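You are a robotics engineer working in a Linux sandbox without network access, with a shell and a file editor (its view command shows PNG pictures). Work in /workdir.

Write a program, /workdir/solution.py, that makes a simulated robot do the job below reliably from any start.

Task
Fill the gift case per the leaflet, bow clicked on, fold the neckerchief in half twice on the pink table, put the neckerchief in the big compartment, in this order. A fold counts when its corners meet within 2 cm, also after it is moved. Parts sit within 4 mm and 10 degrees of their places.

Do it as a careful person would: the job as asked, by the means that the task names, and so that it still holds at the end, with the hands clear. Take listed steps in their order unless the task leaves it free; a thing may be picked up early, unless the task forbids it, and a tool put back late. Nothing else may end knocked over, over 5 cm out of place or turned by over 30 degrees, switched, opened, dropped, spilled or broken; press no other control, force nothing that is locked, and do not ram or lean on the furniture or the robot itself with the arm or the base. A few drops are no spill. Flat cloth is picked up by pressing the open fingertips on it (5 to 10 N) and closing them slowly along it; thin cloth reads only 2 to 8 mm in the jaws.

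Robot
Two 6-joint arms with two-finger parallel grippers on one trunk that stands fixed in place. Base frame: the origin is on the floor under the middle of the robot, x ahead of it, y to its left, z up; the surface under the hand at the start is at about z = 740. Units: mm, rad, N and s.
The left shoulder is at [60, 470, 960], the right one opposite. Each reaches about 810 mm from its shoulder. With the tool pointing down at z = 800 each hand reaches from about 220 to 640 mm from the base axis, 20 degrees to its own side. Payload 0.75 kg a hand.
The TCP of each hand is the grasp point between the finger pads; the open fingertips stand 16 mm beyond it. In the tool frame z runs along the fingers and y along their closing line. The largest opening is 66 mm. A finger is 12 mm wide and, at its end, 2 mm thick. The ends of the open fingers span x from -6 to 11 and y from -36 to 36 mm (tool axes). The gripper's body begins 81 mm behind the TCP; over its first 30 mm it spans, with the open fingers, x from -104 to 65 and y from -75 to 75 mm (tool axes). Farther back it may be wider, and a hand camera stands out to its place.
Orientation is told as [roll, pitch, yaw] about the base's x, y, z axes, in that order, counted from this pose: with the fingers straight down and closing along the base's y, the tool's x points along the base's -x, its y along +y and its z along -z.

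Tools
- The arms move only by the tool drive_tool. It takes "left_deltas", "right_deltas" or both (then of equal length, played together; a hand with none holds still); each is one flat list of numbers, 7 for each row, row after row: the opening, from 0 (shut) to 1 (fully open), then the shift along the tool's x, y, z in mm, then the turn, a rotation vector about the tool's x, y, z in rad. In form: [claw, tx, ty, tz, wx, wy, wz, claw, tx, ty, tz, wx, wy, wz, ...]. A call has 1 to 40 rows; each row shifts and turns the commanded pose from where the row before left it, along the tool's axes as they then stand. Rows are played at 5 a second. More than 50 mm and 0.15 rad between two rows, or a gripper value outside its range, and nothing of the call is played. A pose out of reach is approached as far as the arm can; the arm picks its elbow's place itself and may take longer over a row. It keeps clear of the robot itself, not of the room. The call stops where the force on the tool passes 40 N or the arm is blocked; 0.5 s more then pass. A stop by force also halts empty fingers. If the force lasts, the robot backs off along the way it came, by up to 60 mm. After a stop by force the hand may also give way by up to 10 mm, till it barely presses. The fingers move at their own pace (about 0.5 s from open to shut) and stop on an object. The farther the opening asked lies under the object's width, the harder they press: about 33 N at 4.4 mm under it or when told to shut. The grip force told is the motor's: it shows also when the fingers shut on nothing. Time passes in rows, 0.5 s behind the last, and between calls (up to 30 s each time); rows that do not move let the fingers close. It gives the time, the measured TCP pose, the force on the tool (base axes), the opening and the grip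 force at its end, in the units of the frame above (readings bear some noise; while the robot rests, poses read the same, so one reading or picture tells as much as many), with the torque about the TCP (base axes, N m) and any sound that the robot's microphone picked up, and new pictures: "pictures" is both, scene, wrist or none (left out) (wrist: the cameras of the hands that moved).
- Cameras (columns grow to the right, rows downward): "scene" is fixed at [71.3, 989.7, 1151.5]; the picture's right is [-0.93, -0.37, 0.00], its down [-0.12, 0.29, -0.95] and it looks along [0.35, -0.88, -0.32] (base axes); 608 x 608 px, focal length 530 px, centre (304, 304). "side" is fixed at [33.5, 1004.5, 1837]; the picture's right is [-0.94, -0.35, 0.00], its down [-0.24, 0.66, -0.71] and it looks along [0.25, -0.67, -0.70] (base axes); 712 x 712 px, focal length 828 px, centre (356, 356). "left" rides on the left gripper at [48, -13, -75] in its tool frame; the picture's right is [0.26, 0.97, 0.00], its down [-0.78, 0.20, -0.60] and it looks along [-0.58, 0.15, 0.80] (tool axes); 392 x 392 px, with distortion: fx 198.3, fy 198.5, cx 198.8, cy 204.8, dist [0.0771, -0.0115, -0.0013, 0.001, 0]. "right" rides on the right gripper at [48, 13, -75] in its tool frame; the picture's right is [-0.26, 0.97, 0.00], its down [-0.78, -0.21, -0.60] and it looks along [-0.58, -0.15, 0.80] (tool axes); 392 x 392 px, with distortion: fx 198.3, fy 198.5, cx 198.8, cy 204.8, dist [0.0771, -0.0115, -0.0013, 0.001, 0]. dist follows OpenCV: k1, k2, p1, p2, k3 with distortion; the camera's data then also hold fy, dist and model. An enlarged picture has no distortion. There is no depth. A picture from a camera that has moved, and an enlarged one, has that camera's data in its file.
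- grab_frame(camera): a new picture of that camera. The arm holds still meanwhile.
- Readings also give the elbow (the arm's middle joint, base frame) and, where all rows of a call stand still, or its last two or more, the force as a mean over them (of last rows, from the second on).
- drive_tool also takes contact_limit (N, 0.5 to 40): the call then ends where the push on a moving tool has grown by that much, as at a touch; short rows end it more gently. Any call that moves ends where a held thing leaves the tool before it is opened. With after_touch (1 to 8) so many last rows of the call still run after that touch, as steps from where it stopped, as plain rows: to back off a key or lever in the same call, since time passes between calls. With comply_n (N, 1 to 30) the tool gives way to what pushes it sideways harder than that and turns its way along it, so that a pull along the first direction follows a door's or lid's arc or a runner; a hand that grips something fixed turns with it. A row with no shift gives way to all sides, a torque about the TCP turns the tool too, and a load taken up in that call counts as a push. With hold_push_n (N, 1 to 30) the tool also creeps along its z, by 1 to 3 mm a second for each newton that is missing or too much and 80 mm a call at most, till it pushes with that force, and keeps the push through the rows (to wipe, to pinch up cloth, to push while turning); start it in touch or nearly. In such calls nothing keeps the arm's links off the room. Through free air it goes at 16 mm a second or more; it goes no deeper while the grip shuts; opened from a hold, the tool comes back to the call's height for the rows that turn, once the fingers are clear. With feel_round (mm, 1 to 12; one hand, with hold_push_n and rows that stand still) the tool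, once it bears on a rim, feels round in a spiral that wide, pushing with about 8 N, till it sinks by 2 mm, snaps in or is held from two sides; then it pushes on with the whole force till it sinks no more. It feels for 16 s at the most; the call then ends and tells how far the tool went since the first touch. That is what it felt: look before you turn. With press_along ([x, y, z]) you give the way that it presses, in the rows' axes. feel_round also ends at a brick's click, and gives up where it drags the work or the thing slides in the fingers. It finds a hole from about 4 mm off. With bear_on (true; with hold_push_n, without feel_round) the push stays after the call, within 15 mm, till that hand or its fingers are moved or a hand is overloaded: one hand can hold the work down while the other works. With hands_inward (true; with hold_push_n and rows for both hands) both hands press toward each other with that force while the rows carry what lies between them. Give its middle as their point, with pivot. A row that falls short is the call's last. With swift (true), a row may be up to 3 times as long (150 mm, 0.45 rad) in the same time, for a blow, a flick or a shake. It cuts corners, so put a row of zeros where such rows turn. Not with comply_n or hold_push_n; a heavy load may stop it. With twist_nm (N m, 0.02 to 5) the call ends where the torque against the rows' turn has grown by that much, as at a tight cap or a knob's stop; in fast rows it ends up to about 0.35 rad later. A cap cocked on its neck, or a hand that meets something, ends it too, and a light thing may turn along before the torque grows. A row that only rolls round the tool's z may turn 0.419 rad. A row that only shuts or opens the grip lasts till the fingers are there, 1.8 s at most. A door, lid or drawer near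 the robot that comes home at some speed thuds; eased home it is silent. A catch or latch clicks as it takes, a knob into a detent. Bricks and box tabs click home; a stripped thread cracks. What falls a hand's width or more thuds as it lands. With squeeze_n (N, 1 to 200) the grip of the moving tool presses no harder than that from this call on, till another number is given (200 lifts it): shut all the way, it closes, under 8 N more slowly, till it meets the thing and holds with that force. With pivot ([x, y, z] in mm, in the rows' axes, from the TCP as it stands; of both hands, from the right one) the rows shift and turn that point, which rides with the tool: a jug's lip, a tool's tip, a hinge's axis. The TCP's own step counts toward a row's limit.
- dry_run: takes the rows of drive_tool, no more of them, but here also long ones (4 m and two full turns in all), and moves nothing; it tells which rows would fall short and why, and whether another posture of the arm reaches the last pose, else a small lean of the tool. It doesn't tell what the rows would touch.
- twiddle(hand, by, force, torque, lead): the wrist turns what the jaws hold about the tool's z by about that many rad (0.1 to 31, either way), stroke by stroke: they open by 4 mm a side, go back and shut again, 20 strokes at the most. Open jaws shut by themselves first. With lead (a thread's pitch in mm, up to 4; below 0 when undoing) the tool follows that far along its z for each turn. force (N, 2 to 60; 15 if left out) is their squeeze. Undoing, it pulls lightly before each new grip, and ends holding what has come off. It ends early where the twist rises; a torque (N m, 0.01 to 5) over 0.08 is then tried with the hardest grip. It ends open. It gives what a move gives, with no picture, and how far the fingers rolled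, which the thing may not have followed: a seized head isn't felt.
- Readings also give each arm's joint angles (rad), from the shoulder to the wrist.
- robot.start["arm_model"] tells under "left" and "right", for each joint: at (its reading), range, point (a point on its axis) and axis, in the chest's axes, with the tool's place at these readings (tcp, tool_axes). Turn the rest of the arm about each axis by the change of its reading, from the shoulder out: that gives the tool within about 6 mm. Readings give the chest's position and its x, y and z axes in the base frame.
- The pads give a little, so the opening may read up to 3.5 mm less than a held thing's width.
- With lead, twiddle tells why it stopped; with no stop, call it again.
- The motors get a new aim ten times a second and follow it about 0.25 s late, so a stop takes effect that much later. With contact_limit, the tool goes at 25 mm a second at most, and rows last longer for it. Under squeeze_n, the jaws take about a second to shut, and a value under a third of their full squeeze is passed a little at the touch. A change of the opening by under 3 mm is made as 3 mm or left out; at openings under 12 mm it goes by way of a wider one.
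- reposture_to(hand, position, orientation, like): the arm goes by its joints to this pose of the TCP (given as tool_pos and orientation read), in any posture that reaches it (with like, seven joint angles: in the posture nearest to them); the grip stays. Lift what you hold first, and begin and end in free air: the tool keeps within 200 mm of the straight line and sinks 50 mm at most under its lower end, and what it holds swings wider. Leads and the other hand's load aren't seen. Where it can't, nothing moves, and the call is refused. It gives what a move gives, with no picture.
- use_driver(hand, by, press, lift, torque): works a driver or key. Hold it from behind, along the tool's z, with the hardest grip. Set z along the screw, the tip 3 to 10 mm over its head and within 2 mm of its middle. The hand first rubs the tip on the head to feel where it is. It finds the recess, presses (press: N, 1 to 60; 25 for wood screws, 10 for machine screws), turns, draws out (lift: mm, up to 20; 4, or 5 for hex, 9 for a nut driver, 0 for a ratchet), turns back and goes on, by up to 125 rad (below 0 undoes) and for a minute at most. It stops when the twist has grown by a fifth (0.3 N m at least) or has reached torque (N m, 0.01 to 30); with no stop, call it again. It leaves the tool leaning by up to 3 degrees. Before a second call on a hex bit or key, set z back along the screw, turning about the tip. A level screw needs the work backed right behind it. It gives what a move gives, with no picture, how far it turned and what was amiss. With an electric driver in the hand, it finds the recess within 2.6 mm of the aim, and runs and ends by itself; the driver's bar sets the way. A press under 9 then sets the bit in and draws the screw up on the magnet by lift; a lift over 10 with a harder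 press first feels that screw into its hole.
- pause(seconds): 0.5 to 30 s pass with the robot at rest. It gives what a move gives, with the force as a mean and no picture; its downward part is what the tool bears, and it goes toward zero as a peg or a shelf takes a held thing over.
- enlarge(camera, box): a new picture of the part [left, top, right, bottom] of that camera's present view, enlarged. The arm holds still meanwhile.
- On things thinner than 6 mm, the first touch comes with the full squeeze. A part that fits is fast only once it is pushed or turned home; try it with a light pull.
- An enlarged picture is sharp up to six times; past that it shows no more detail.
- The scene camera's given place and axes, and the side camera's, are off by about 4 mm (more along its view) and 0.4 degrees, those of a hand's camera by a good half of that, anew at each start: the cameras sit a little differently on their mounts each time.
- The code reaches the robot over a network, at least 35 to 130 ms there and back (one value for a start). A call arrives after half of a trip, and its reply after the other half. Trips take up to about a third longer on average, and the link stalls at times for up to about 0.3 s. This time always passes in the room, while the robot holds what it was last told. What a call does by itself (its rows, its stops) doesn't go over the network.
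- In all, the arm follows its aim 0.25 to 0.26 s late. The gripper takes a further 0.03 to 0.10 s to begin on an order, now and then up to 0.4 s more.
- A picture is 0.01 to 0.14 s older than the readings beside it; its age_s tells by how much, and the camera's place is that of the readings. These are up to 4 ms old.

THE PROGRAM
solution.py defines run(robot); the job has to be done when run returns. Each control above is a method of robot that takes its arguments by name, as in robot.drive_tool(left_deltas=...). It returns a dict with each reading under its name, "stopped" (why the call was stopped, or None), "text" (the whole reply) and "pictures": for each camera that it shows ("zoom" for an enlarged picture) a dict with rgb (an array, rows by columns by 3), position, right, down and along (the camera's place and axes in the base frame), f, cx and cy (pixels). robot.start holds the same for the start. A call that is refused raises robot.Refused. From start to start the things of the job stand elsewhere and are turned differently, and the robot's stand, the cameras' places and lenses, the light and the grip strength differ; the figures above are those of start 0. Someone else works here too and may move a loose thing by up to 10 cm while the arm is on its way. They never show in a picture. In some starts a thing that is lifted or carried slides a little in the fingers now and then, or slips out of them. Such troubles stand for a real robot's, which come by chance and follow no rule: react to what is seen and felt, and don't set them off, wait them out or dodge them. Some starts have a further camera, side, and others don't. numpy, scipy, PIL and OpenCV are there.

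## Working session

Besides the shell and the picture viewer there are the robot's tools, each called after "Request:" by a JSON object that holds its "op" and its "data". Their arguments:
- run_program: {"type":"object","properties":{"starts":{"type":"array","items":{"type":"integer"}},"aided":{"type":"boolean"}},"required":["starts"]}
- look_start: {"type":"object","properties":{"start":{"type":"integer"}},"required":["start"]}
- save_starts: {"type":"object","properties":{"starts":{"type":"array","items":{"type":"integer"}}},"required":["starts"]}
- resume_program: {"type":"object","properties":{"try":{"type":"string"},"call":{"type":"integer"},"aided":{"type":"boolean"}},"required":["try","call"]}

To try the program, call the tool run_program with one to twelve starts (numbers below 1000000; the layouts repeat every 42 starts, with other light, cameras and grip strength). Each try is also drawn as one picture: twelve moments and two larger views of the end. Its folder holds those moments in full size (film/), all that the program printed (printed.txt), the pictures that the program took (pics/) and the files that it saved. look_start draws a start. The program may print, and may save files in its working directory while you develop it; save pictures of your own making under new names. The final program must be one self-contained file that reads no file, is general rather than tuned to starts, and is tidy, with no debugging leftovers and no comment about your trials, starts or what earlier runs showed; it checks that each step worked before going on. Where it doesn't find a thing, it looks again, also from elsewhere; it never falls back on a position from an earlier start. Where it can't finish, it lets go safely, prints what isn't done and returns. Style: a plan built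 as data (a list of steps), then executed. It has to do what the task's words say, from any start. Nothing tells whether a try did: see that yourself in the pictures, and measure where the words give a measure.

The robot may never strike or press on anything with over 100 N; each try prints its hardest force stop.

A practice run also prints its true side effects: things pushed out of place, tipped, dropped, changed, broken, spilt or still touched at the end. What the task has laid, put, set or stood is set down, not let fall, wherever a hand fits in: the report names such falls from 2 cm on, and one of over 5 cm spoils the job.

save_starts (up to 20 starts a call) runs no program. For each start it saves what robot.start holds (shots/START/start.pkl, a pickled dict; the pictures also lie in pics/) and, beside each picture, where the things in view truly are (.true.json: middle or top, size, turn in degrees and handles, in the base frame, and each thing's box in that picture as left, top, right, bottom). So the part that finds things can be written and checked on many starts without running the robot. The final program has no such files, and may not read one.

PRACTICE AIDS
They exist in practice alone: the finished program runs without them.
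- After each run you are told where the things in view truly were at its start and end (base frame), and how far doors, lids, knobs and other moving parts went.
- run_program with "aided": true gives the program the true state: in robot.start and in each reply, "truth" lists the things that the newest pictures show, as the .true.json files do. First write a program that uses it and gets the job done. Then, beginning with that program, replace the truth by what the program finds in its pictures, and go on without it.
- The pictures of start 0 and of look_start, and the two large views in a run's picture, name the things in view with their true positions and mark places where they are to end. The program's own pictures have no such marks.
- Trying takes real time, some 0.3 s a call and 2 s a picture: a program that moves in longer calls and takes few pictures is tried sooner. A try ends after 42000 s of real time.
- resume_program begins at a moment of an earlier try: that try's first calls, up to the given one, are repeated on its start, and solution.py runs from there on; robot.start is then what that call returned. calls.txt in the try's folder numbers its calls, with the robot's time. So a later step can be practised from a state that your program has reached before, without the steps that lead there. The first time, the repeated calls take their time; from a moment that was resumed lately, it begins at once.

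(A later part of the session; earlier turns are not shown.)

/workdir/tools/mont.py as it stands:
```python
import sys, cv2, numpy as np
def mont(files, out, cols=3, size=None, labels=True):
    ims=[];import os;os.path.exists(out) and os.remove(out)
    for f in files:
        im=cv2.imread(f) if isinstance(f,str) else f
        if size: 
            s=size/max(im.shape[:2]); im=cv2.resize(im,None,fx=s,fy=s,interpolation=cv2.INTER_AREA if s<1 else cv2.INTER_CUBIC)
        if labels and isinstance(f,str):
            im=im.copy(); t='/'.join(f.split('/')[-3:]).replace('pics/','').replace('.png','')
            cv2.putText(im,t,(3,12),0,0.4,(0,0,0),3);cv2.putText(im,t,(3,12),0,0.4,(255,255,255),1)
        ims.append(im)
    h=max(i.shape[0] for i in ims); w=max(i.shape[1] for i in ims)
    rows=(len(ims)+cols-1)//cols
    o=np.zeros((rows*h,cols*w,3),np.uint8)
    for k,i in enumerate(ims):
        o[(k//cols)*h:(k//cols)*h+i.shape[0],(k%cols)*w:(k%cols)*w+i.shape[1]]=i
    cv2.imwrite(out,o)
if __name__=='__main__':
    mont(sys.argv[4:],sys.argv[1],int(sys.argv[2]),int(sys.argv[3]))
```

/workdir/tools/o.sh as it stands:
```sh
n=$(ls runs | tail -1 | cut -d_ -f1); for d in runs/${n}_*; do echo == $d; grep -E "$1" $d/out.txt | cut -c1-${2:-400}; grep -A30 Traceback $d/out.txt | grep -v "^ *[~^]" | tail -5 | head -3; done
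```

Request:
{"op": "run_program", "data": {"starts": [17,2,6,8,12,14], "aided": true}}

```text
start 17: the program ran to its end; ended at 473 s after 271 calls; force stops 0; side effects: none; picture: runs/070_start17/film.png
truly, at the start (base frame, mm): long divider middle [415.0, 202.0, 765.0], turned 0.0 degrees; short divider middle [285.0, 333.0, 765.0], turned -90.0 degrees; short divider middle [285.0, 297.0, 765.0], turned -90.0 degrees; short divider middle [285.0, 261.0, 765.0], turned -90.0 degrees; greeting card middle [285.0, 369.0, 767.0], turned 0.0 degrees; soap box middle [437.0, 489.0, 779.0], turned 96.0 degrees; rose water bottle middle [450.0, 307.0, 785.0], turned -84.0 degrees; amber oil bottle middle [458.0, 409.0, 785.0], turned 64.0 degrees; incense box middle [650.0, 324.0, 779.0], turned 66.0 degrees; red bow middle [556.0, 283.0, 752.0], turned -3.0 degrees; neckerchief middle [465.0, -291.0, 740.0], its own corners [[280.0, -138.0, 740.0], [313.0, -476.0, 740.0], [651.0, -443.0, 740.0], [618.0, -106.0, 743.0]], 100% lying open; pink table top [580.0, -70.0, 740.0], turned -90.0 degrees; big compartment top [447.0, 45.0, 746.0], turned -90.0 degrees; gift case middle [415.0, 45.0, 765.0], turned -90.0 degrees; gift case leaflet middle [695.0, -72.0, 873.0], turned -89.0 degrees
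truly, at the end (base frame, mm): long divider middle [415.0, 202.0, 765.0], turned 0.0 degrees; short divider middle [285.0, 333.0, 765.0], turned -90.0 degrees; short divider middle [285.0, 297.0, 765.0], turned -90.0 degrees; short divider middle [285.0, 261.0, 765.0], turned -90.0 degrees; greeting card middle [285.0, 369.0, 767.0], turned 0.0 degrees; soap box middle [437.0, 489.0, 779.0], turned 96.0 degrees; rose water bottle middle [450.0, 307.0, 785.0], turned -84.0 degrees; amber oil bottle middle [458.0, 409.0, 785.0], turned 64.0 degrees; incense box middle [650.0, 324.0, 779.0], turned 66.0 degrees; red bow middle [556.0, 283.0, 752.0], turned -3.0 degrees; neckerchief middle [409.0, 66.0, 750.0], its own corners [[354.0, 0.0, 755.0], [351.0, 14.0, 761.0], [335.0, 12.0, 751.0], [344.0, 3.0, 746.0]], 19% lying open; pink table top [580.0, -70.0, 740.0], turned -90.0 degrees; big compartment top [426.0, 67.0, 746.0], turned -90.0 degrees; gift case middle [394.0, 67.0, 765.0], turned -90.0 degrees; gift case leaflet middle [695.0, -72.0, 873.0], turned -89.0 degrees

start 2: the program ran to its end; ended at 436 s after 245 calls; force stops 0; side effects: none; picture: runs/070_start2/film.png
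truly, at the start (base frame, mm): long divider middle [415.0, 202.0, 765.0], turned 0.0 degrees; short divider middle [285.0, 333.0, 765.0], turned -90.0 degrees; short divider middle [285.0, 297.0, 765.0], turned -90.0 degrees; short divider middle [285.0, 261.0, 765.0], turned -90.0 degrees; greeting card middle [285.0, 369.0, 767.0], turned 0.0 degrees; soap box middle [607.0, 222.0, 779.0], turned -27.0 degrees; rose water bottle middle [262.0, 216.0, 785.0], turned -51.0 degrees; amber oil bottle middle [616.0, 100.0, 785.0], turned -101.0 degrees; incense box middle [536.0, 399.0, 779.0], turned -3.0 degrees; red bow middle [424.0, 315.0, 752.0], turned 129.0 degrees; neckerchief middle [470.0, -294.0, 740.0], its own corners [[274.0, -155.0, 740.0], [331.0, -490.0, 740.0], [666.0, -433.0, 740.0], [609.0, -98.0, 740.0]], 100% lying open; pink table top [580.0, -70.0, 740.0], turned -90.0 degrees; big compartment top [447.0, 45.0, 746.0], turned -90.0 degrees; gift case middle [415.0, 45.0, 765.0], turned -90.0 degrees
truly, at the end (base frame, mm): long divider middle [415.0, 202.0, 765.0], turned 0.0 degrees; short divider middle [285.0, 333.0, 765.0], turned -90.0 degrees; short divider middle [285.0, 297.0, 765.0], turned -90.0 degrees; short divider middle [285.0, 261.0, 765.0], turned -90.0 degrees; greeting card middle [285.0, 369.0, 767.0], turned 0.0 degrees; soap box middle [607.0, 222.0, 779.0], turned -27.0 degrees; rose water bottle middle [262.0, 216.0, 785.0], turned -51.0 degrees; amber oil bottle middle [616.0, 100.0, 785.0], turned -101.0 degrees; incense box middle [536.0, 399.0, 779.0], turned -3.0 degrees; red bow middle [424.0, 315.0, 752.0], turned 129.0 degrees; neckerchief middle [419.0, 61.0, 749.0], its own corners [[356.0, -7.0,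 747.0], [358.0, -7.0, 753.0], [358.0, -5.0, 753.0], [353.0, -9.0, 746.0]], 20% lying open; big compartment top [426.0, 67.0, 746.0], turned -90.0 degrees; gift case middle [395.0, 67.0, 765.0], turned -90.0 degrees; gift case leaflet middle [779.0, 111.0, 873.0], turned -91.0 degrees

start 6: the program ran to its end; ended at 466 s after 252 calls; force stops 0; side effects: none; picture: runs/070_start6/film.png
truly, at the start (base frame, mm): long divider middle [415.0, 202.0, 765.0], turned 0.0 degrees; short divider middle [285.0, 333.0, 765.0], turned -90.0 degrees; short divider middle [285.0, 297.0, 765.0], turned -90.0 degrees; short divider middle [285.0, 261.0, 765.0], turned -90.0 degrees; greeting card middle [285.0, 369.0, 767.0], turned 0.0 degrees; soap box middle [480.0, 416.0, 779.0], turned 10.0 degrees; rose water bottle middle [722.0, 339.0, 785.0], turned 175.0 degrees; amber oil bottle middle [609.0, 175.0, 785.0], turned -69.0 degrees; incense box middle [618.0, 265.0, 779.0], turned 105.0 degrees; red bow middle [475.0, 271.0, 752.0], turned -138.0 degrees; neckerchief middle [437.0, -290.0, 740.0], its own corners [[325.0, -77.0, 740.0], [224.0, -402.0, 740.0], [549.0, -503.0, 740.0], [650.0, -178.0, 740.0]], 100% lying open; pink table top [580.0, -70.0, 740.0], turned -90.0 degrees; big compartment top [447.0, 45.0, 746.0], turned -90.0 degrees; gift case middle [415.0, 45.0, 765.0], turned -90.0 degrees
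truly, at the end (base frame, mm): long divider middle [415.0, 202.0, 765.0], turned 0.0 degrees; short divider middle [285.0, 333.0, 765.0], turned -90.0 degrees; short divider middle [285.0, 297.0, 765.0], turned -90.0 degrees; short divider middle [285.0, 261.0, 765.0], turned -90.0 degrees; greeting card middle [285.0, 369.0, 767.0], turned 0.0 degrees; soap box middle [480.0, 416.0, 779.0], turned 10.0 degrees; rose water bottle middle [722.0, 339.0, 785.0], turned 175.0 degrees; amber oil bottle middle [609.0, 175.0, 785.0], turned -69.0 degrees; incense box middle [618.0, 265.0, 779.0], turned 105.0 degrees; red bow middle [475.0, 271.0, 752.0], turned -138.0 degrees; neckerchief middle [416.0, 61.0, 748.0], its own corners [[364.0, -15.0, 748.0], [352.0, -11.0, 749.0], [364.0, -1.0, 750.0], [359.0, -13.0, 746.0]], 21% lying open; pink table top [580.0, -70.0, 740.0], turned -90.0 degrees; big compartment top [427.0, 68.0, 746.0], turned -90.0 degrees; gift case middle [395.0, 68.0, 765.0], turned -90.0 degrees; gift case leaflet middle [770.0, -54.0, 873.0], turned -88.0 degrees

start 8: the program ran to its end; ended at 446 s after 254 calls; force stops 0; side effects: none; picture: runs/070_start8/film.png
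truly, at the start (base frame, mm): long divider middle [415.0, 202.0, 765.0], turned 0.0 degrees; short divider middle [285.0, 333.0, 765.0], turned -90.0 degrees; short divider middle [285.0, 297.0, 765.0], turned -90.0 degrees; short divider middle [285.0, 261.0, 765.0], turned -90.0 degrees; greeting card middle [285.0, 369.0, 767.0], turned 0.0 degrees; soap box middle [547.0, 302.0, 779.0], turned -98.0 degrees; rose water bottle middle [600.0, 227.0, 785.0], turned 114.0 degrees; amber oil bottle middle [311.0, 457.0, 785.0], turned -39.0 degrees; incense box middle [390.0, 319.0, 779.0], turned -162.0 degrees; red bow middle [669.0, 400.0, 752.0], turned 19.0 degrees; neckerchief middle [445.0, -333.0, 740.0], its own corners [[258.0, -181.0, 740.0], [293.0, -520.0, 740.0], [632.0, -485.0, 740.0], [597.0, -146.0, 740.0]], 100% lying open; pink table top [580.0, -70.0, 740.0], turned -90.0 degrees; big compartment top [447.0, 45.0, 746.0], turned -90.0 degrees; gift case middle [415.0, 45.0, 765.0], turned -90.0 degrees
truly, at the end (base frame, mm): long divider middle [415.0, 202.0, 765.0], turned 0.0 degrees; short divider middle [285.0, 333.0, 765.0], turned -90.0 degrees; short divider middle [285.0, 297.0, 765.0], turned -90.0 degrees; short divider middle [285.0, 261.0, 765.0], turned -90.0 degrees; greeting card middle [285.0, 369.0, 767.0], turned 0.0 degrees; soap box middle [547.0, 302.0, 779.0], turned -98.0 degrees; rose water bottle middle [600.0, 227.0, 785.0], turned 114.0 degrees; amber oil bottle middle [311.0, 457.0, 785.0], turned -39.0 degrees; incense box middle [390.0, 319.0, 779.0], turned -162.0 degrees; red bow middle [669.0, 400.0, 752.0], turned 19.0 degrees; neckerchief middle [420.0, 63.0, 749.0], its own corners [[363.0, -8.0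, 752.0], [358.0, -5.0, 752.0], [367.0, -2.0, 748.0], [358.0, -7.0, 746.0]], 21% lying open; pink table top [580.0, -70.0, 740.0], turned -90.0 degrees; big compartment top [427.0, 66.0, 746.0], turned -90.0 degrees; gift case middle [396.0, 66.0, 765.0], turned -90.0 degrees; gift case leaflet middle [758.0, 120.0, 873.0], turned -88.0 degrees

start 12: the program ran to its end; ended at 434 s after 243 calls; force stops 0; side effects: none; picture: runs/070_start12/film.png
truly, at the start (base frame, mm): long divider middle [415.0, 202.0, 765.0], turned 0.0 degrees; short divider middle [285.0, 333.0, 765.0], turned -90.0 degrees; short divider middle [285.0, 297.0, 765.0], turned -90.0 degrees; short divider middle [285.0, 261.0, 765.0], turned -90.0 degrees; greeting card middle [285.0, 369.0, 767.0], turned 0.0 degrees; soap box middle [592.0, 340.0, 779.0], turned 129.0 degrees; rose water bottle middle [537.0, 272.0, 785.0], turned -84.0 degrees; amber oil bottle middle [710.0, 227.0, 785.0], turned 23.0 degrees; incense box middle [259.0, 215.0, 779.0], turned 64.0 degrees; red bow middle [439.0, 466.0, 752.0], turned 81.0 degrees; neckerchief middle [463.0, -318.0, 740.0], its own corners [[312.0, -131.0, 740.0], [276.0, -469.0, 740.0], [614.0, -505.0, 740.0], [650.0, -167.0, 740.0]], 100% lying open; pink table top [580.0, -70.0, 740.0], turned -90.0 degrees; big compartment top [447.0, 45.0, 746.0], turned -90.0 degrees; gift case middle [415.0, 45.0, 765.0], turned -90.0 degrees
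truly, at the end (base frame, mm): long divider middle [415.0, 202.0, 765.0], turned 0.0 degrees; short divider middle [285.0, 333.0, 765.0], turned -90.0 degrees; short divider middle [285.0, 297.0, 765.0], turned -90.0 degrees; short divider middle [285.0, 261.0, 765.0], turned -90.0 degrees; greeting card middle [285.0, 369.0, 767.0], turned 0.0 degrees; soap box middle [592.0, 340.0, 779.0], turned 129.0 degrees; rose water bottle middle [537.0, 272.0, 785.0], turned -84.0 degrees; amber oil bottle middle [710.0, 227.0, 785.0], turned 23.0 degrees; incense box middle [250.0, 224.0, 779.0], turned 64.0 degrees; red bow middle [439.0, 466.0, 752.0], turned 81.0 degrees; neckerchief middle [413.0, 68.0, 749.0], its own corners [[343.0, 0.0, 746.0], [351.0, -1.0, 752.0], [346.0, 0.0, 753.0], [356.0, -1.0, 746.0]], 21% lying open; pink table top [580.0, -70.0, 740.0], turned -90.0 degrees; big compartment top [426.0, 67.0, 746.0], turned -90.0 degrees; gift case middle [395.0, 67.0, 765.0], turned -90.0 degrees; gift case leaflet middle [818.0, -54.0, 873.0], turned -86.0 degrees

start 14: the program ran to its end; ended at 428 s after 244 calls; force stops 0; side effects: none; picture: runs/070_start14/film.png
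truly, at the start (base frame, mm): long divider middle [572.0, 318.0, 759.0], turned 133.0 degrees; short divider middle [285.0, 333.0, 765.0], turned -90.0 degrees; short divider middle [285.0, 297.0, 765.0], turned -90.0 degrees; short divider middle [285.0, 261.0, 765.0], turned -90.0 degrees; greeting card middle [285.0, 369.0, 767.0], turned 0.0 degrees; soap box middle [258.0, 213.0, 779.0], turned -171.0 degrees; rose water bottle middle [377.0, 393.0, 785.0], turned 156.0 degrees; amber oil bottle middle [630.0, 460.0, 785.0], turned -175.0 degrees; incense box middle [473.0, 514.0, 779.0], turned 95.0 degrees; red bow middle [447.0, 396.0, 752.0], turned 163.0 degrees; neckerchief middle [394.0, -317.0, 740.0], its own corners [[233.0, -138.0, 740.0], [215.0, -478.0, 740.0], [555.0, -496.0, 740.0], [573.0, -156.0, 740.0]], 100% lying open; pink table top [580.0, -70.0, 740.0], turned -90.0 degrees; big compartment top [447.0, 45.0, 746.0], turned -90.0 degrees; gift case middle [415.0, 45.0, 765.0], turned -90.0 degrees
truly, at the end (base frame, mm): long divider middle [572.0, 318.0, 759.0], turned 133.0 degrees; short divider middle [285.0, 333.0, 765.0], turned -90.0 degrees; short divider middle [285.0, 297.0, 765.0], turned -90.0 degrees; short divider middle [285.0, 261.0, 765.0], turned -90.0 degrees; greeting card middle [285.0, 369.0, 767.0], turned 0.0 degrees; soap box middle [258.0, 213.0, 779.0], turned -171.0 degrees; rose water bottle middle [377.0, 393.0, 785.0], turned 156.0 degrees; amber oil bottle middle [630.0, 460.0, 785.0], turned -175.0 degrees; incense box middle [473.0, 514.0, 779.0], turned 95.0 degrees; red bow middle [447.0, 396.0, 752.0], turned 163.0 degrees; neckerchief middle [421.0, 62.0, 750.0], its own corners [[367.0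, -7.0, 747.0], [374.0, -12.0, 748.0], [367.0, -12.0, 749.0], [365.0, -9.0, 746.0]], 20% lying open; pink table top [580.0, -70.0, 740.0], turned -90.0 degrees; big compartment top [428.0, 66.0, 746.0], turned -90.0 degrees; gift case middle [396.0, 66.0, 765.0], turned -90.0 degrees; gift case leaflet middle [769.0, 128.0, 873.0], turned -89.0 degrees
```

```bash
cd /workdir; sh tools/o.sh ' gap|NUDGED|TROUBLE|STOP' 160; python3 tools/mont.py tmp/m.png 7 280 runs/070_*/z*.jpg
```

```text
== runs/070_start12
157 REL1 gap 13 xy 12 [[10,-6,6],[3,4,8]] [1,-4] 10 0.49
287 REL2 gap 24 xy 24 [[-4,-11,0],[-12,-10,13],[-20,-12,4]] [1,5] 23 0.23
307 STROKE11_4 gap 17 xy 16 [[-4,-12,0],[-7,-3,6],[-12,-10,5]] [0,5] 23 0.24
316 NUDGED [ 2.9 -1.8 -0.1]
320 XPUSH4 gap 16 xy 15 [[-3,-11,0],[-6,-3,6],[-11,-10,5]] [-2,5] 23 0.24
329 NUDGED [  1.1 -24.4  -0. ]
333 YPUSH4 gap 16 xy 15 [[-3,-11,0],[-5,-3,6],[-11,-10,5]] [-2,5] 23 0.24
400 FLAT4 gap 16 xy 15 [[-3,-11,0],[-6,-4,6],[-11,-10,5]] [83,-66] 21 0.23
434 INCASE4 gap 13 xy 13 [[-1,-13,0],[0,-5,6],[-1,-10,7]] [70,-65] 29 0.21
== runs/070_start14
159 REL1 gap 7 xy 7 [[-6,-3,1],[3,7,2]] [1,-7] 11 0.49
281 REL2 gap 19 xy 19 [[0,5,1],[-13,0,14],[-15,-6,3]] [-4,-3] 19 0.24
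302 STROKE11_4 gap 11 xy 11 [[1,3,0],[3,9,3],[-3,0,4]] [5,0] 20 0.23
312 NUDGED [ 3.7 -2.5  0.3]
315 XPUSH4 gap 11 xy 10 [[1,4,1],[2,10,2],[-2,0,5]] [-4,-4] 20 0.23
325 NUDGED [  2.6 -20.4   0.3]
329 YPUSH4 gap 11 xy 10 [[1,4,1],[2,10,2],[-2,0,5]] [-4,-4] 20 0.23
395 FLAT4 gap 10 xy 10 [[0,5,1],[2,9,2],[-4,1,5]] [76,-74] 17 0.23
428 INCASE4 gap 10 xy 9 [[-2,2,1],[3,9,2],[3,2,3]] [75,-60] 32 0.20
== runs/070_start17
167 REL1 gap 16 xy 11 [[-8,-5,13],[-6,9,7]] [9,-10] 13 0.49
290 REL2 gap 25 xy 23 [[1,8,11],[-13,2,14],[-14,-9,2]] [-6,-1] 17 0.24
310 STROKE24_4 gap 23 xy 22 [[1,8,10],[-12,4,14],[-12,-9,2]] [34,2] 18 0.23
323 STROKE6_4 gap 28 xy 26 [[0,8,10],[-13,3,14],[-15,-13,1]] [73,11] 16 0.23
333 NUDGED [2.9 0.2 1.8]
337 XPUSH4 gap 27 xy 25 [[1,8,11],[-12,2,14],[-14,-11,1]] [49,8] 16 0.23
346 NUDGED [  2.7 -10.4  -0. ]
349 YPUSH4 gap 26 xy 25 [[1,8,11],[-12,2,14],[-14,-11,2]] [49,8] 16 0.23
440 FLAT4 gap 26 xy 25 [[3,7,10],[-12,5,14],[-17,-9,2]] [62,-94] 15 0.23
473 INCASE4 gap 23 xy 22 [[3,10,9],[-11,7,15],[-9,-9,5]] [65,-79] 31 0.19
== runs/070_start2
154 REL1 gap 6 xy 6 [[-3,-4,1],[4,4,2]] [-1,-5] 12 0.49
283 REL2 gap 24 xy 20 [[-2,5,1],[-19,4,14],[-18,-2,7]] [-4,-4] 21 0.23
303 STROKE11_4 gap 10 xy 9 [[-1,4,1],[-2,6,6],[-9,0,4]] [-2,-4] 23 0.23
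313 NUDGED [ 1.9 -0.1  0.4]
316 XPUSH4 gap 11 xy 9 [[-1,5,1],[-2,5,6],[-9,1,6]] [-4,-4] 23 0.23
327 NUDGED [  2.8 -17.6   0.2]
331 YPUSH4 gap 11 xy 9 [[-1,5,1],[-2,5,6],[-9,1,6]] [-4,-4] 23 0.23
402 FLAT4 gap 12 xy 10 [[-1,5,1],[-2,5,7],[-10,2,7]] [74,-80] 22 0.23
436 INCASE4 gap 9 xy 6 [[-2,3,1],[-2,5,7],[-4,5,7]] [78,-70] 28 0.20
== runs/070_start6
173 REL1 gap 18 xy 7 [[0,-7,16],[2,5,3]] [2,-5] 20 0.48
299 REL2 gap 26 xy 26 [[1,5,7],[-9,-6,12],[-19,-12,9]] [-4,11] 17 0.24
320 STROKE24_4 gap 19 xy 18 [[3,7,3],[-7,-4,4],[-15,2,6]] [-4,11] 18 0.24
334 STROKE6_4 gap 19 xy 19 [[4,7,3],[-4,-9,4],[-15,3,5]] [-9,13] 17 0.24
345 NUDGED [ 2.5 -1.6 -0. ]
348 XPUSH4 gap 19 xy 19 [[4,7,3],[-4,-9,4],[-15,3,4]] [-9,13] 17 0.24
359 NUDGED [  4.2 -16.2   0. ]
363 YPUSH4 gap 19 xy 19 [[4,7,3],[-4,-9,4],[-15,3,4]] [-9,13] 17 0.24
431 FLAT4 gap 19 xy 18 [[3,6,3],[-4,-9,5],[-15,2,5]] [77,-71] 17 0.23
466 INCASE4 gap 16 xy 16 [[2,5,2],[-2,-7,3],[-12,5,4]] [82,-65] 24 0.21
== runs/070_start8
157 REL1 gap 16 xy 7 [[0,-7,14],[1,7,2]] [1,-6] 14 0.49
281 REL2 gap 25 xy 23 [[-1,1,14],[-7,3,10],[-22,-5,11]] [-6,-3] 25 0.23
302 STROKE24_4 gap 17 xy 16 [[1,4,13],[-6,5,9],[-13,10,5]] [-3,-2] 24 0.23
315 STROKE6_4 gap 15 xy 15 [[3,6,6],[-3,3,6],[-10,11,3]] [-3,-1] 24 0.23
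326 NUDGED [ 3.6 -3.2  0.4]
329 XPUSH4 gap 14 xy 14 [[1,6,6],[-3,3,6],[-10,10,3]] [-6,-2] 24 0.23
340 NUDGED [  2.1 -22.5   0.2]
343 YPUSH4 gap 14 xy 14 [[1,6,6],[-3,3,6],[-10,10,3]] [-6,-2] 24 0.23
412 FLAT4 gap 15 xy 14 [[2,7,6],[-2,3,6],[-9,11,3]] [73,-77] 23 0.23
446 INCASE4 gap 10 xy 10 [[1,5,6],[-2,0,6],[-5,9,2]] [75,-66] 26 0.21
```

View /workdir/tmp/m.png

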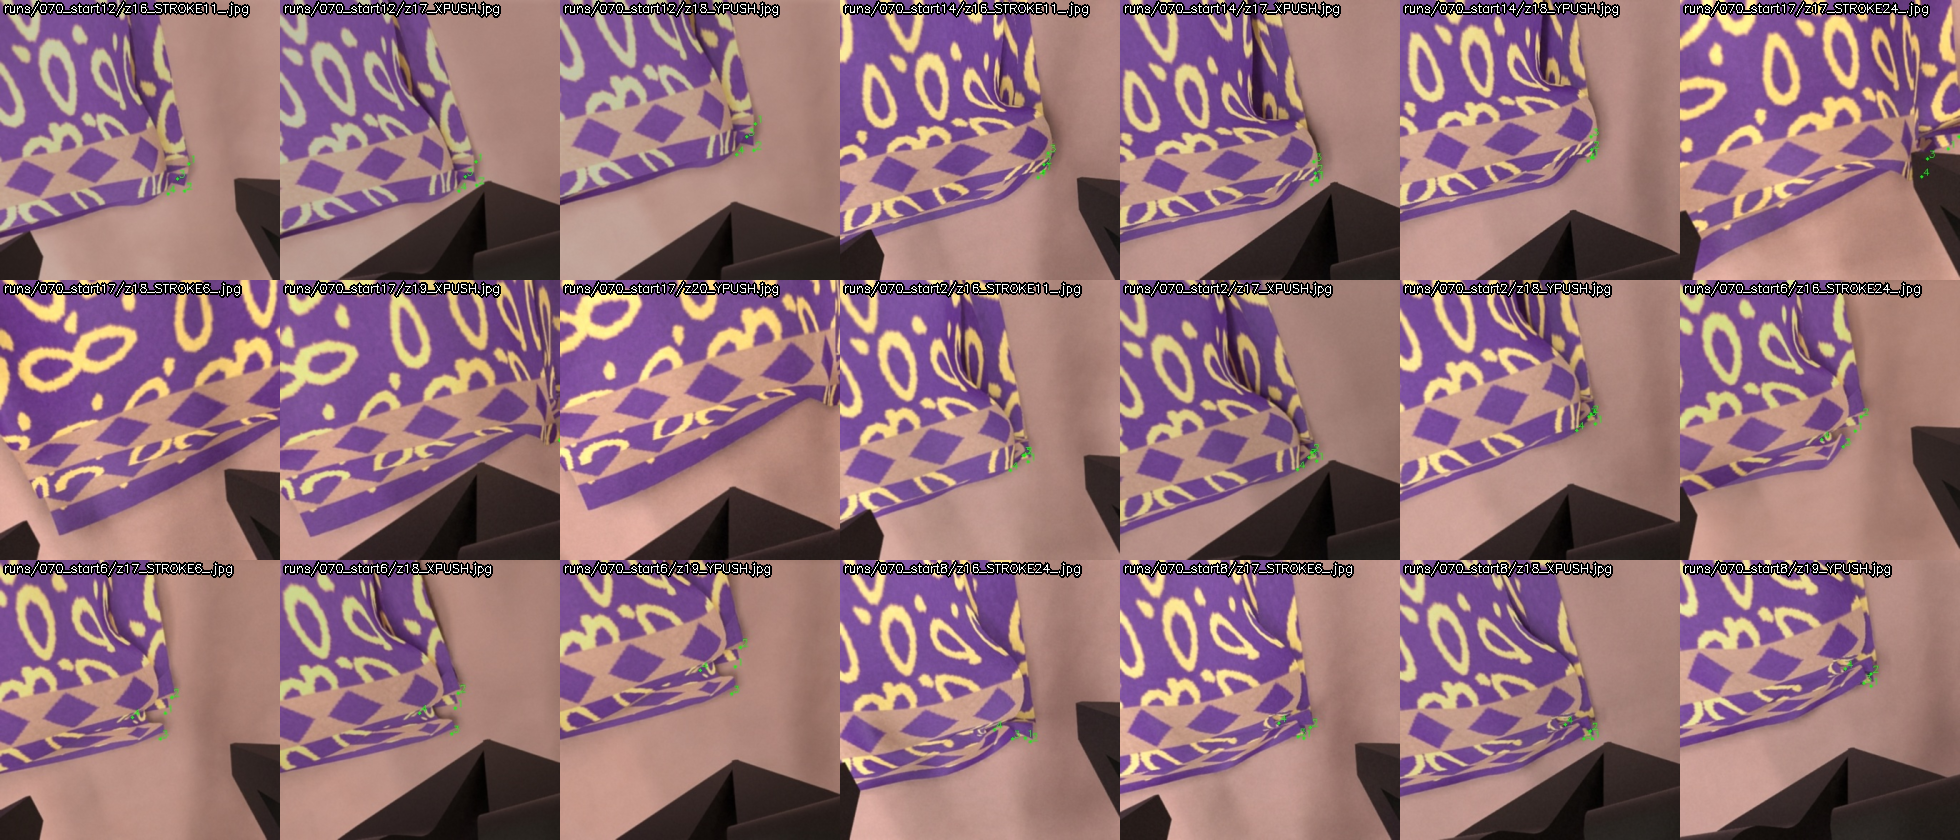

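```bash
cd /workdir && wc -l src/*.py && cat src/sb_cloth.py
```

```text
   220 src/dev.py
   124 src/s1_geometry.py
   154 src/s2_shapes.py
   125 src/s3_belief.py
   324 src/s4_vision.py
   147 src/s5_arm.py
   124 src/s6_world.py
    92 src/s7_routes.py
   145 src/s8_parts.py
   301 src/s9_assembly.py
   107 src/sa_sight.py
   190 src/sb_cloth.py
   216 src/sc_folding.py
    55 src/sz_plan.py
  2324 total


# ---------------------------------------------------------------------------------------------
# Sliding, pinching and carrying the cloth
# ---------------------------------------------------------------------------------------------

LEANS = np.arange(0, 0.9, 0.01)


def on_top(pose, height=0.0):
    """The tool pose with its lowest fingertip at that height."""
    return raised(pose, height - apply(pose, FINGER_POINTS)[:, 2].min())


def press_on(arm, pose, force, thickness, level=TABLE_Z):
    """Sets the fingertips on cloth of that thickness; the touch tells how high the hand truly is."""
    arm.settle(raised(pose, 6), 1.5)
    arm.move(raised(pose, thickness - 1.2), step=3)
    arm.push(-force * UP)
    arm.tool.feel_height(arm.tip(), (on_top(arm.pose(), level + thickness) - arm.pose())[2, 3])
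    note("touch", arm.side, (arm.pose() - pose)[:3, 3], turn_of(inv(pose) @ arm.pose()) * 1e3, arm.force)  # DEV


def room_round(world, pose, enough):
    """How far the cloth at that pose would be from the other things."""
    edges = apply(raised(pose, 2), surface_points(world.cloth.shape, 10))
    return min([enough] + [shape.distances(apply(inv(place), edges)).min() for shape, place in world.scene(world.cloth)[2:]])


def sliding_way(world, goal):
    """The cloth's poses on its way to the goal; it first backs off from what it would be pushed against."""
    start = world.cloth.pose()
    turns = [frame((-back, 0, 0)) @ start for back in (0, 20, 40, 60)]
    turn = best_of(turns, lambda turn: min(room_round(world, pose, 4) for pose in between(goal, turn, 8)), 4)
    return [start] + line(start, turn, 6) + line(turn, goal, 6, 0.04)


def slide(world, arm, goal, spot=(0, 0, 0)):
    """Moves the cloth over what it lies on, with the open fingertips pressed on a spot of it."""
    way, room = sliding_way(world, goal), Room(world, arm, [world.cloth], parked=True)

    def cost(hand):
        poses = [pose @ hand for pose in way[::6] + [goal]]
        effort = sum(strain(arm, pose, 30) for pose in poses)
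        return effort if effort < np.inf and min(map(room.arm_gap, poses)) > 10 else np.inf

    hand = min((on_top(hand_at(spot, yaw, lean)) for yaw in spins(8) for lean in (0, 0.3, -0.3, 0.6, -0.6)), key=cost)
    if cost(hand) == np.inf:
        raise Trouble("the neckerchief is out of reach")
    make_way(world, arm)
    arm.grip = FULL_OPENING
    travel(world, arm, within_reach(arm, raised(way[0] @ hand, 50)))
    press_on(arm, way[0] @ hand, 2, 0.7, goal[2, 3])
    arm.push(-2 * UP, [pose @ hand for pose in way[1:]])
    arm.move(within_reach(arm, raised(arm.pose(), 60)), step=12)
    world.cloth.put(None, goal, on_table(6, 0.08))


def smooth(world, arm, spot):
    """One fingertip holds the cloth down at the spot, while the other strokes it out along the spot's x."""
    hand, openings = on_top(hand_at((0, 0, 0), -QUARTER)), np.linspace(7, 64, 15)
    path = [spot @ frame((opening / 2, 0, 0)) @ hand for opening in openings]
    make_way(world, arm)
    arm.grip = openings[0]
    travel(world, arm, raised(path[0], 40))
    press_on(arm, path[0], 3, 2, spot[2, 3])
    arm.push(-3 * UP, path, openings)
    arm.move(raised(arm.pose(), 60))


def nudge(world, arm, spot, way):
    """The shut fingertips come up to the spot along the table, and push back any layer that juts out there."""
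    hand, arm.grip = on_top(hand_at((0, 0, 0), -QUARTER)), 0
    path = [spot @ frame(np.multiply(way, length)) @ hand for length in np.linspace(-26, 0, 10)]
    travel(world, arm, raised(path[0], 30))
    press_on(arm, path[0], 2, 0, spot[2, 3])
    arm.push(-2 * UP, path)
    note("NUDGED", apply(inv(spot), arm.tip()))  # DEV
    arm.move(raised(path[6], 4), step=4)
    arm.move(raised(path[5], 50))


def lay_ready(world, arm, goal, point, will_do=lambda: True):
    """Slides the cloth till a point of it, given in half lengths and widths, lies at the goal."""
    cloth = world.cloth
    for _ in range(5):
        look_at_cloth(world, arm)
        offset = frame(cloth.shape.high * (*point, 0))
        miss = inv(goal) @ cloth.pose() @ offset
        note("STAGE", miss[:2, 3], np.degrees(turn_of(miss)[2]))  # DEV
        if norm(miss[:2, 3]) < 10 and abs(turn_of(miss)[2]) < 0.08 and will_do():
            return
        slide(world, arm, goal @ inv(offset) @ yawed(-0.12 * turn_of(miss)[2]))  # it turns less than the hand
    raise Trouble("the neckerchief does not come to lie right")


def lean_into_reach(arm, pose):
    """The pose, leaned about its fingertips towards or away from the shoulder as little as it takes."""
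    tip = apply(pose, FINGERTIP)
    axis = unit(np.cross(tip - SHOULDERS[arm.side], UP))
    leans = sorted(np.r_[LEANS, -LEANS[1:25]], key=abs)
    return best_of((frame(tip, axis * lean) @ frame(-tip) @ pose for lean in leans), arm.leeway, 0.07)


def carry(goals, step=10.0, learn=0.0):
    """Takes the hands to their goals together, the fingertips in straight lines."""
    for _ in range(3):
        count, paths = max(len(line(arm.pose(), goal, step)) for arm, goal in goals.items()), {}
        for arm, goal in goals.items():
            tips = between(arm.pose() @ frame(FINGERTIP), goal @ frame(FINGERTIP), count)
            paths[arm] = [arm.tool.readings_at(lean_into_reach(arm, tip @ frame(-FINGERTIP))) for tip in tips]
        try:
            return drive(paths, {}, learn)
        except Slipped:
            note("CARRY STOP", [arm.tool.opening for arm in goals])  # DEV
            continue
    raise Trouble("the cloth keeps slipping")


class Pinch:
    """A hold on an edge of the cloth, at a frame whose x points inwards.  The hand is given in that frame."""
    OUTSIDE, FORCE = 7, 12

    def __init__(self, arm, edge, hand, opening, layers, creep=0.5):
        self.arm, self.edge, self.hand, self.opening, self.layers, self.creep = arm, edge, hand, opening, layers, creep

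    def spot(self, opening=0.0):
        """Where the middle between the fingers is while they close."""
        return self.edge @ frame((self.opening / 2 - self.OUTSIDE + self.creep * (self.opening - opening) / 2, 0, 0))

    def stroke(self, opening):
        """The hand tilts as it closes, so that the outer finger stays on the table and sweeps up all layers."""
        opening = max(opening, 8)
        tilt = min((1 + 0.5 * self.layers - 0.7 * opening / self.opening) / opening, 0.17)
        return on_top(self.spot(opening) @ frame(turn=(0, -tilt, 0)) @ self.hand, TABLE_Z + 0.2)

    def above(self, height):
        return raised(self.spot(self.opening) @ self.hand, height)


def holding(arm):
    return not arm.grip and arm.tool.opening > (0.5 if arm.squeeze > 1 else 1.3)


def gather(pinches):
    """Closes the fingers slowly along the table."""
    count, paths, grips = int(max(pinch.opening for pinch in pinches) / 3) + 1, {}, {}
    for pinch in pinches:
        arm, openings = pinch.arm, np.r_[np.linspace(pinch.opening, 0, count + 1)[1:], 0]
        grips[arm] = openings * (openings > 9)
        paths[arm] = [arm.bent(arm.tool.readings_at(pinch.stroke(gap)), -pinch.FORCE * UP) for gap in openings]
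    drive(paths, grips, squeeze_n=200)


def pick_up(pinches):
    """Pinches the cloth and lifts it a little."""
    for pinch in pinches:
        pinch.arm.grip = pinch.opening
        pinch.arm.move(pinch.above(28), step=15)
        press_on(pinch.arm, pinch.stroke(pinch.opening), pinch.FORCE, 0.2)
    gather(pinches)
    carry({pinch.arm: raised(pinch.spot() @ pinch.hand, 16) for pinch in pinches}, 5)
    for pinch in pinches:
        if not pinch.arm.in_step:
            pinch.arm.resync()
    note("TEST", [pinch.arm.side[0] for pinch in pinches], [pinch.arm.tool.opening for pinch in pinches])  # DEV


def release(arms, opening):
    """Lets the pleats go without spreading them, and draws the fingers off along their length."""
    for arm in arms:
        arm.grip = opening
    play({arm: [[opening / FULL_OPENING] + [0] * 6] * 2 for arm in arms})
    for length, step in ((25, 3), (85, 15)):
        carry({arm: arm.pose() @ frame((0, 0, -length)) for arm in arms}, step)


def put_cloth_down(world):
    """Lowers the hands that are shut on the cloth as far as there is room, and lets it go."""
    rooms = {arm: Room(world, arm, [world.cloth], parked=True) for arm in world.arms.values()
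             if not arm.grip and not arm.held}

    def has_room(arm, drop):
        pose = lean_into_reach(arm, raised(arm.pose(), -drop))
        return min(rooms[arm].gap(apply(pose, FINGER_POINTS)), rooms[arm].arm_gap(pose)) > 5

    if any(holding(arm) and arm.tool.opening < 8 for arm in rooms):
        drop = next(drop for drop in itertools.count(0, 5) if not all(has_room(arm, drop + 5) for arm in rooms))
        carry({arm: raised(arm.pose(), -drop) for arm in rooms})
        release(rooms, 16)
```

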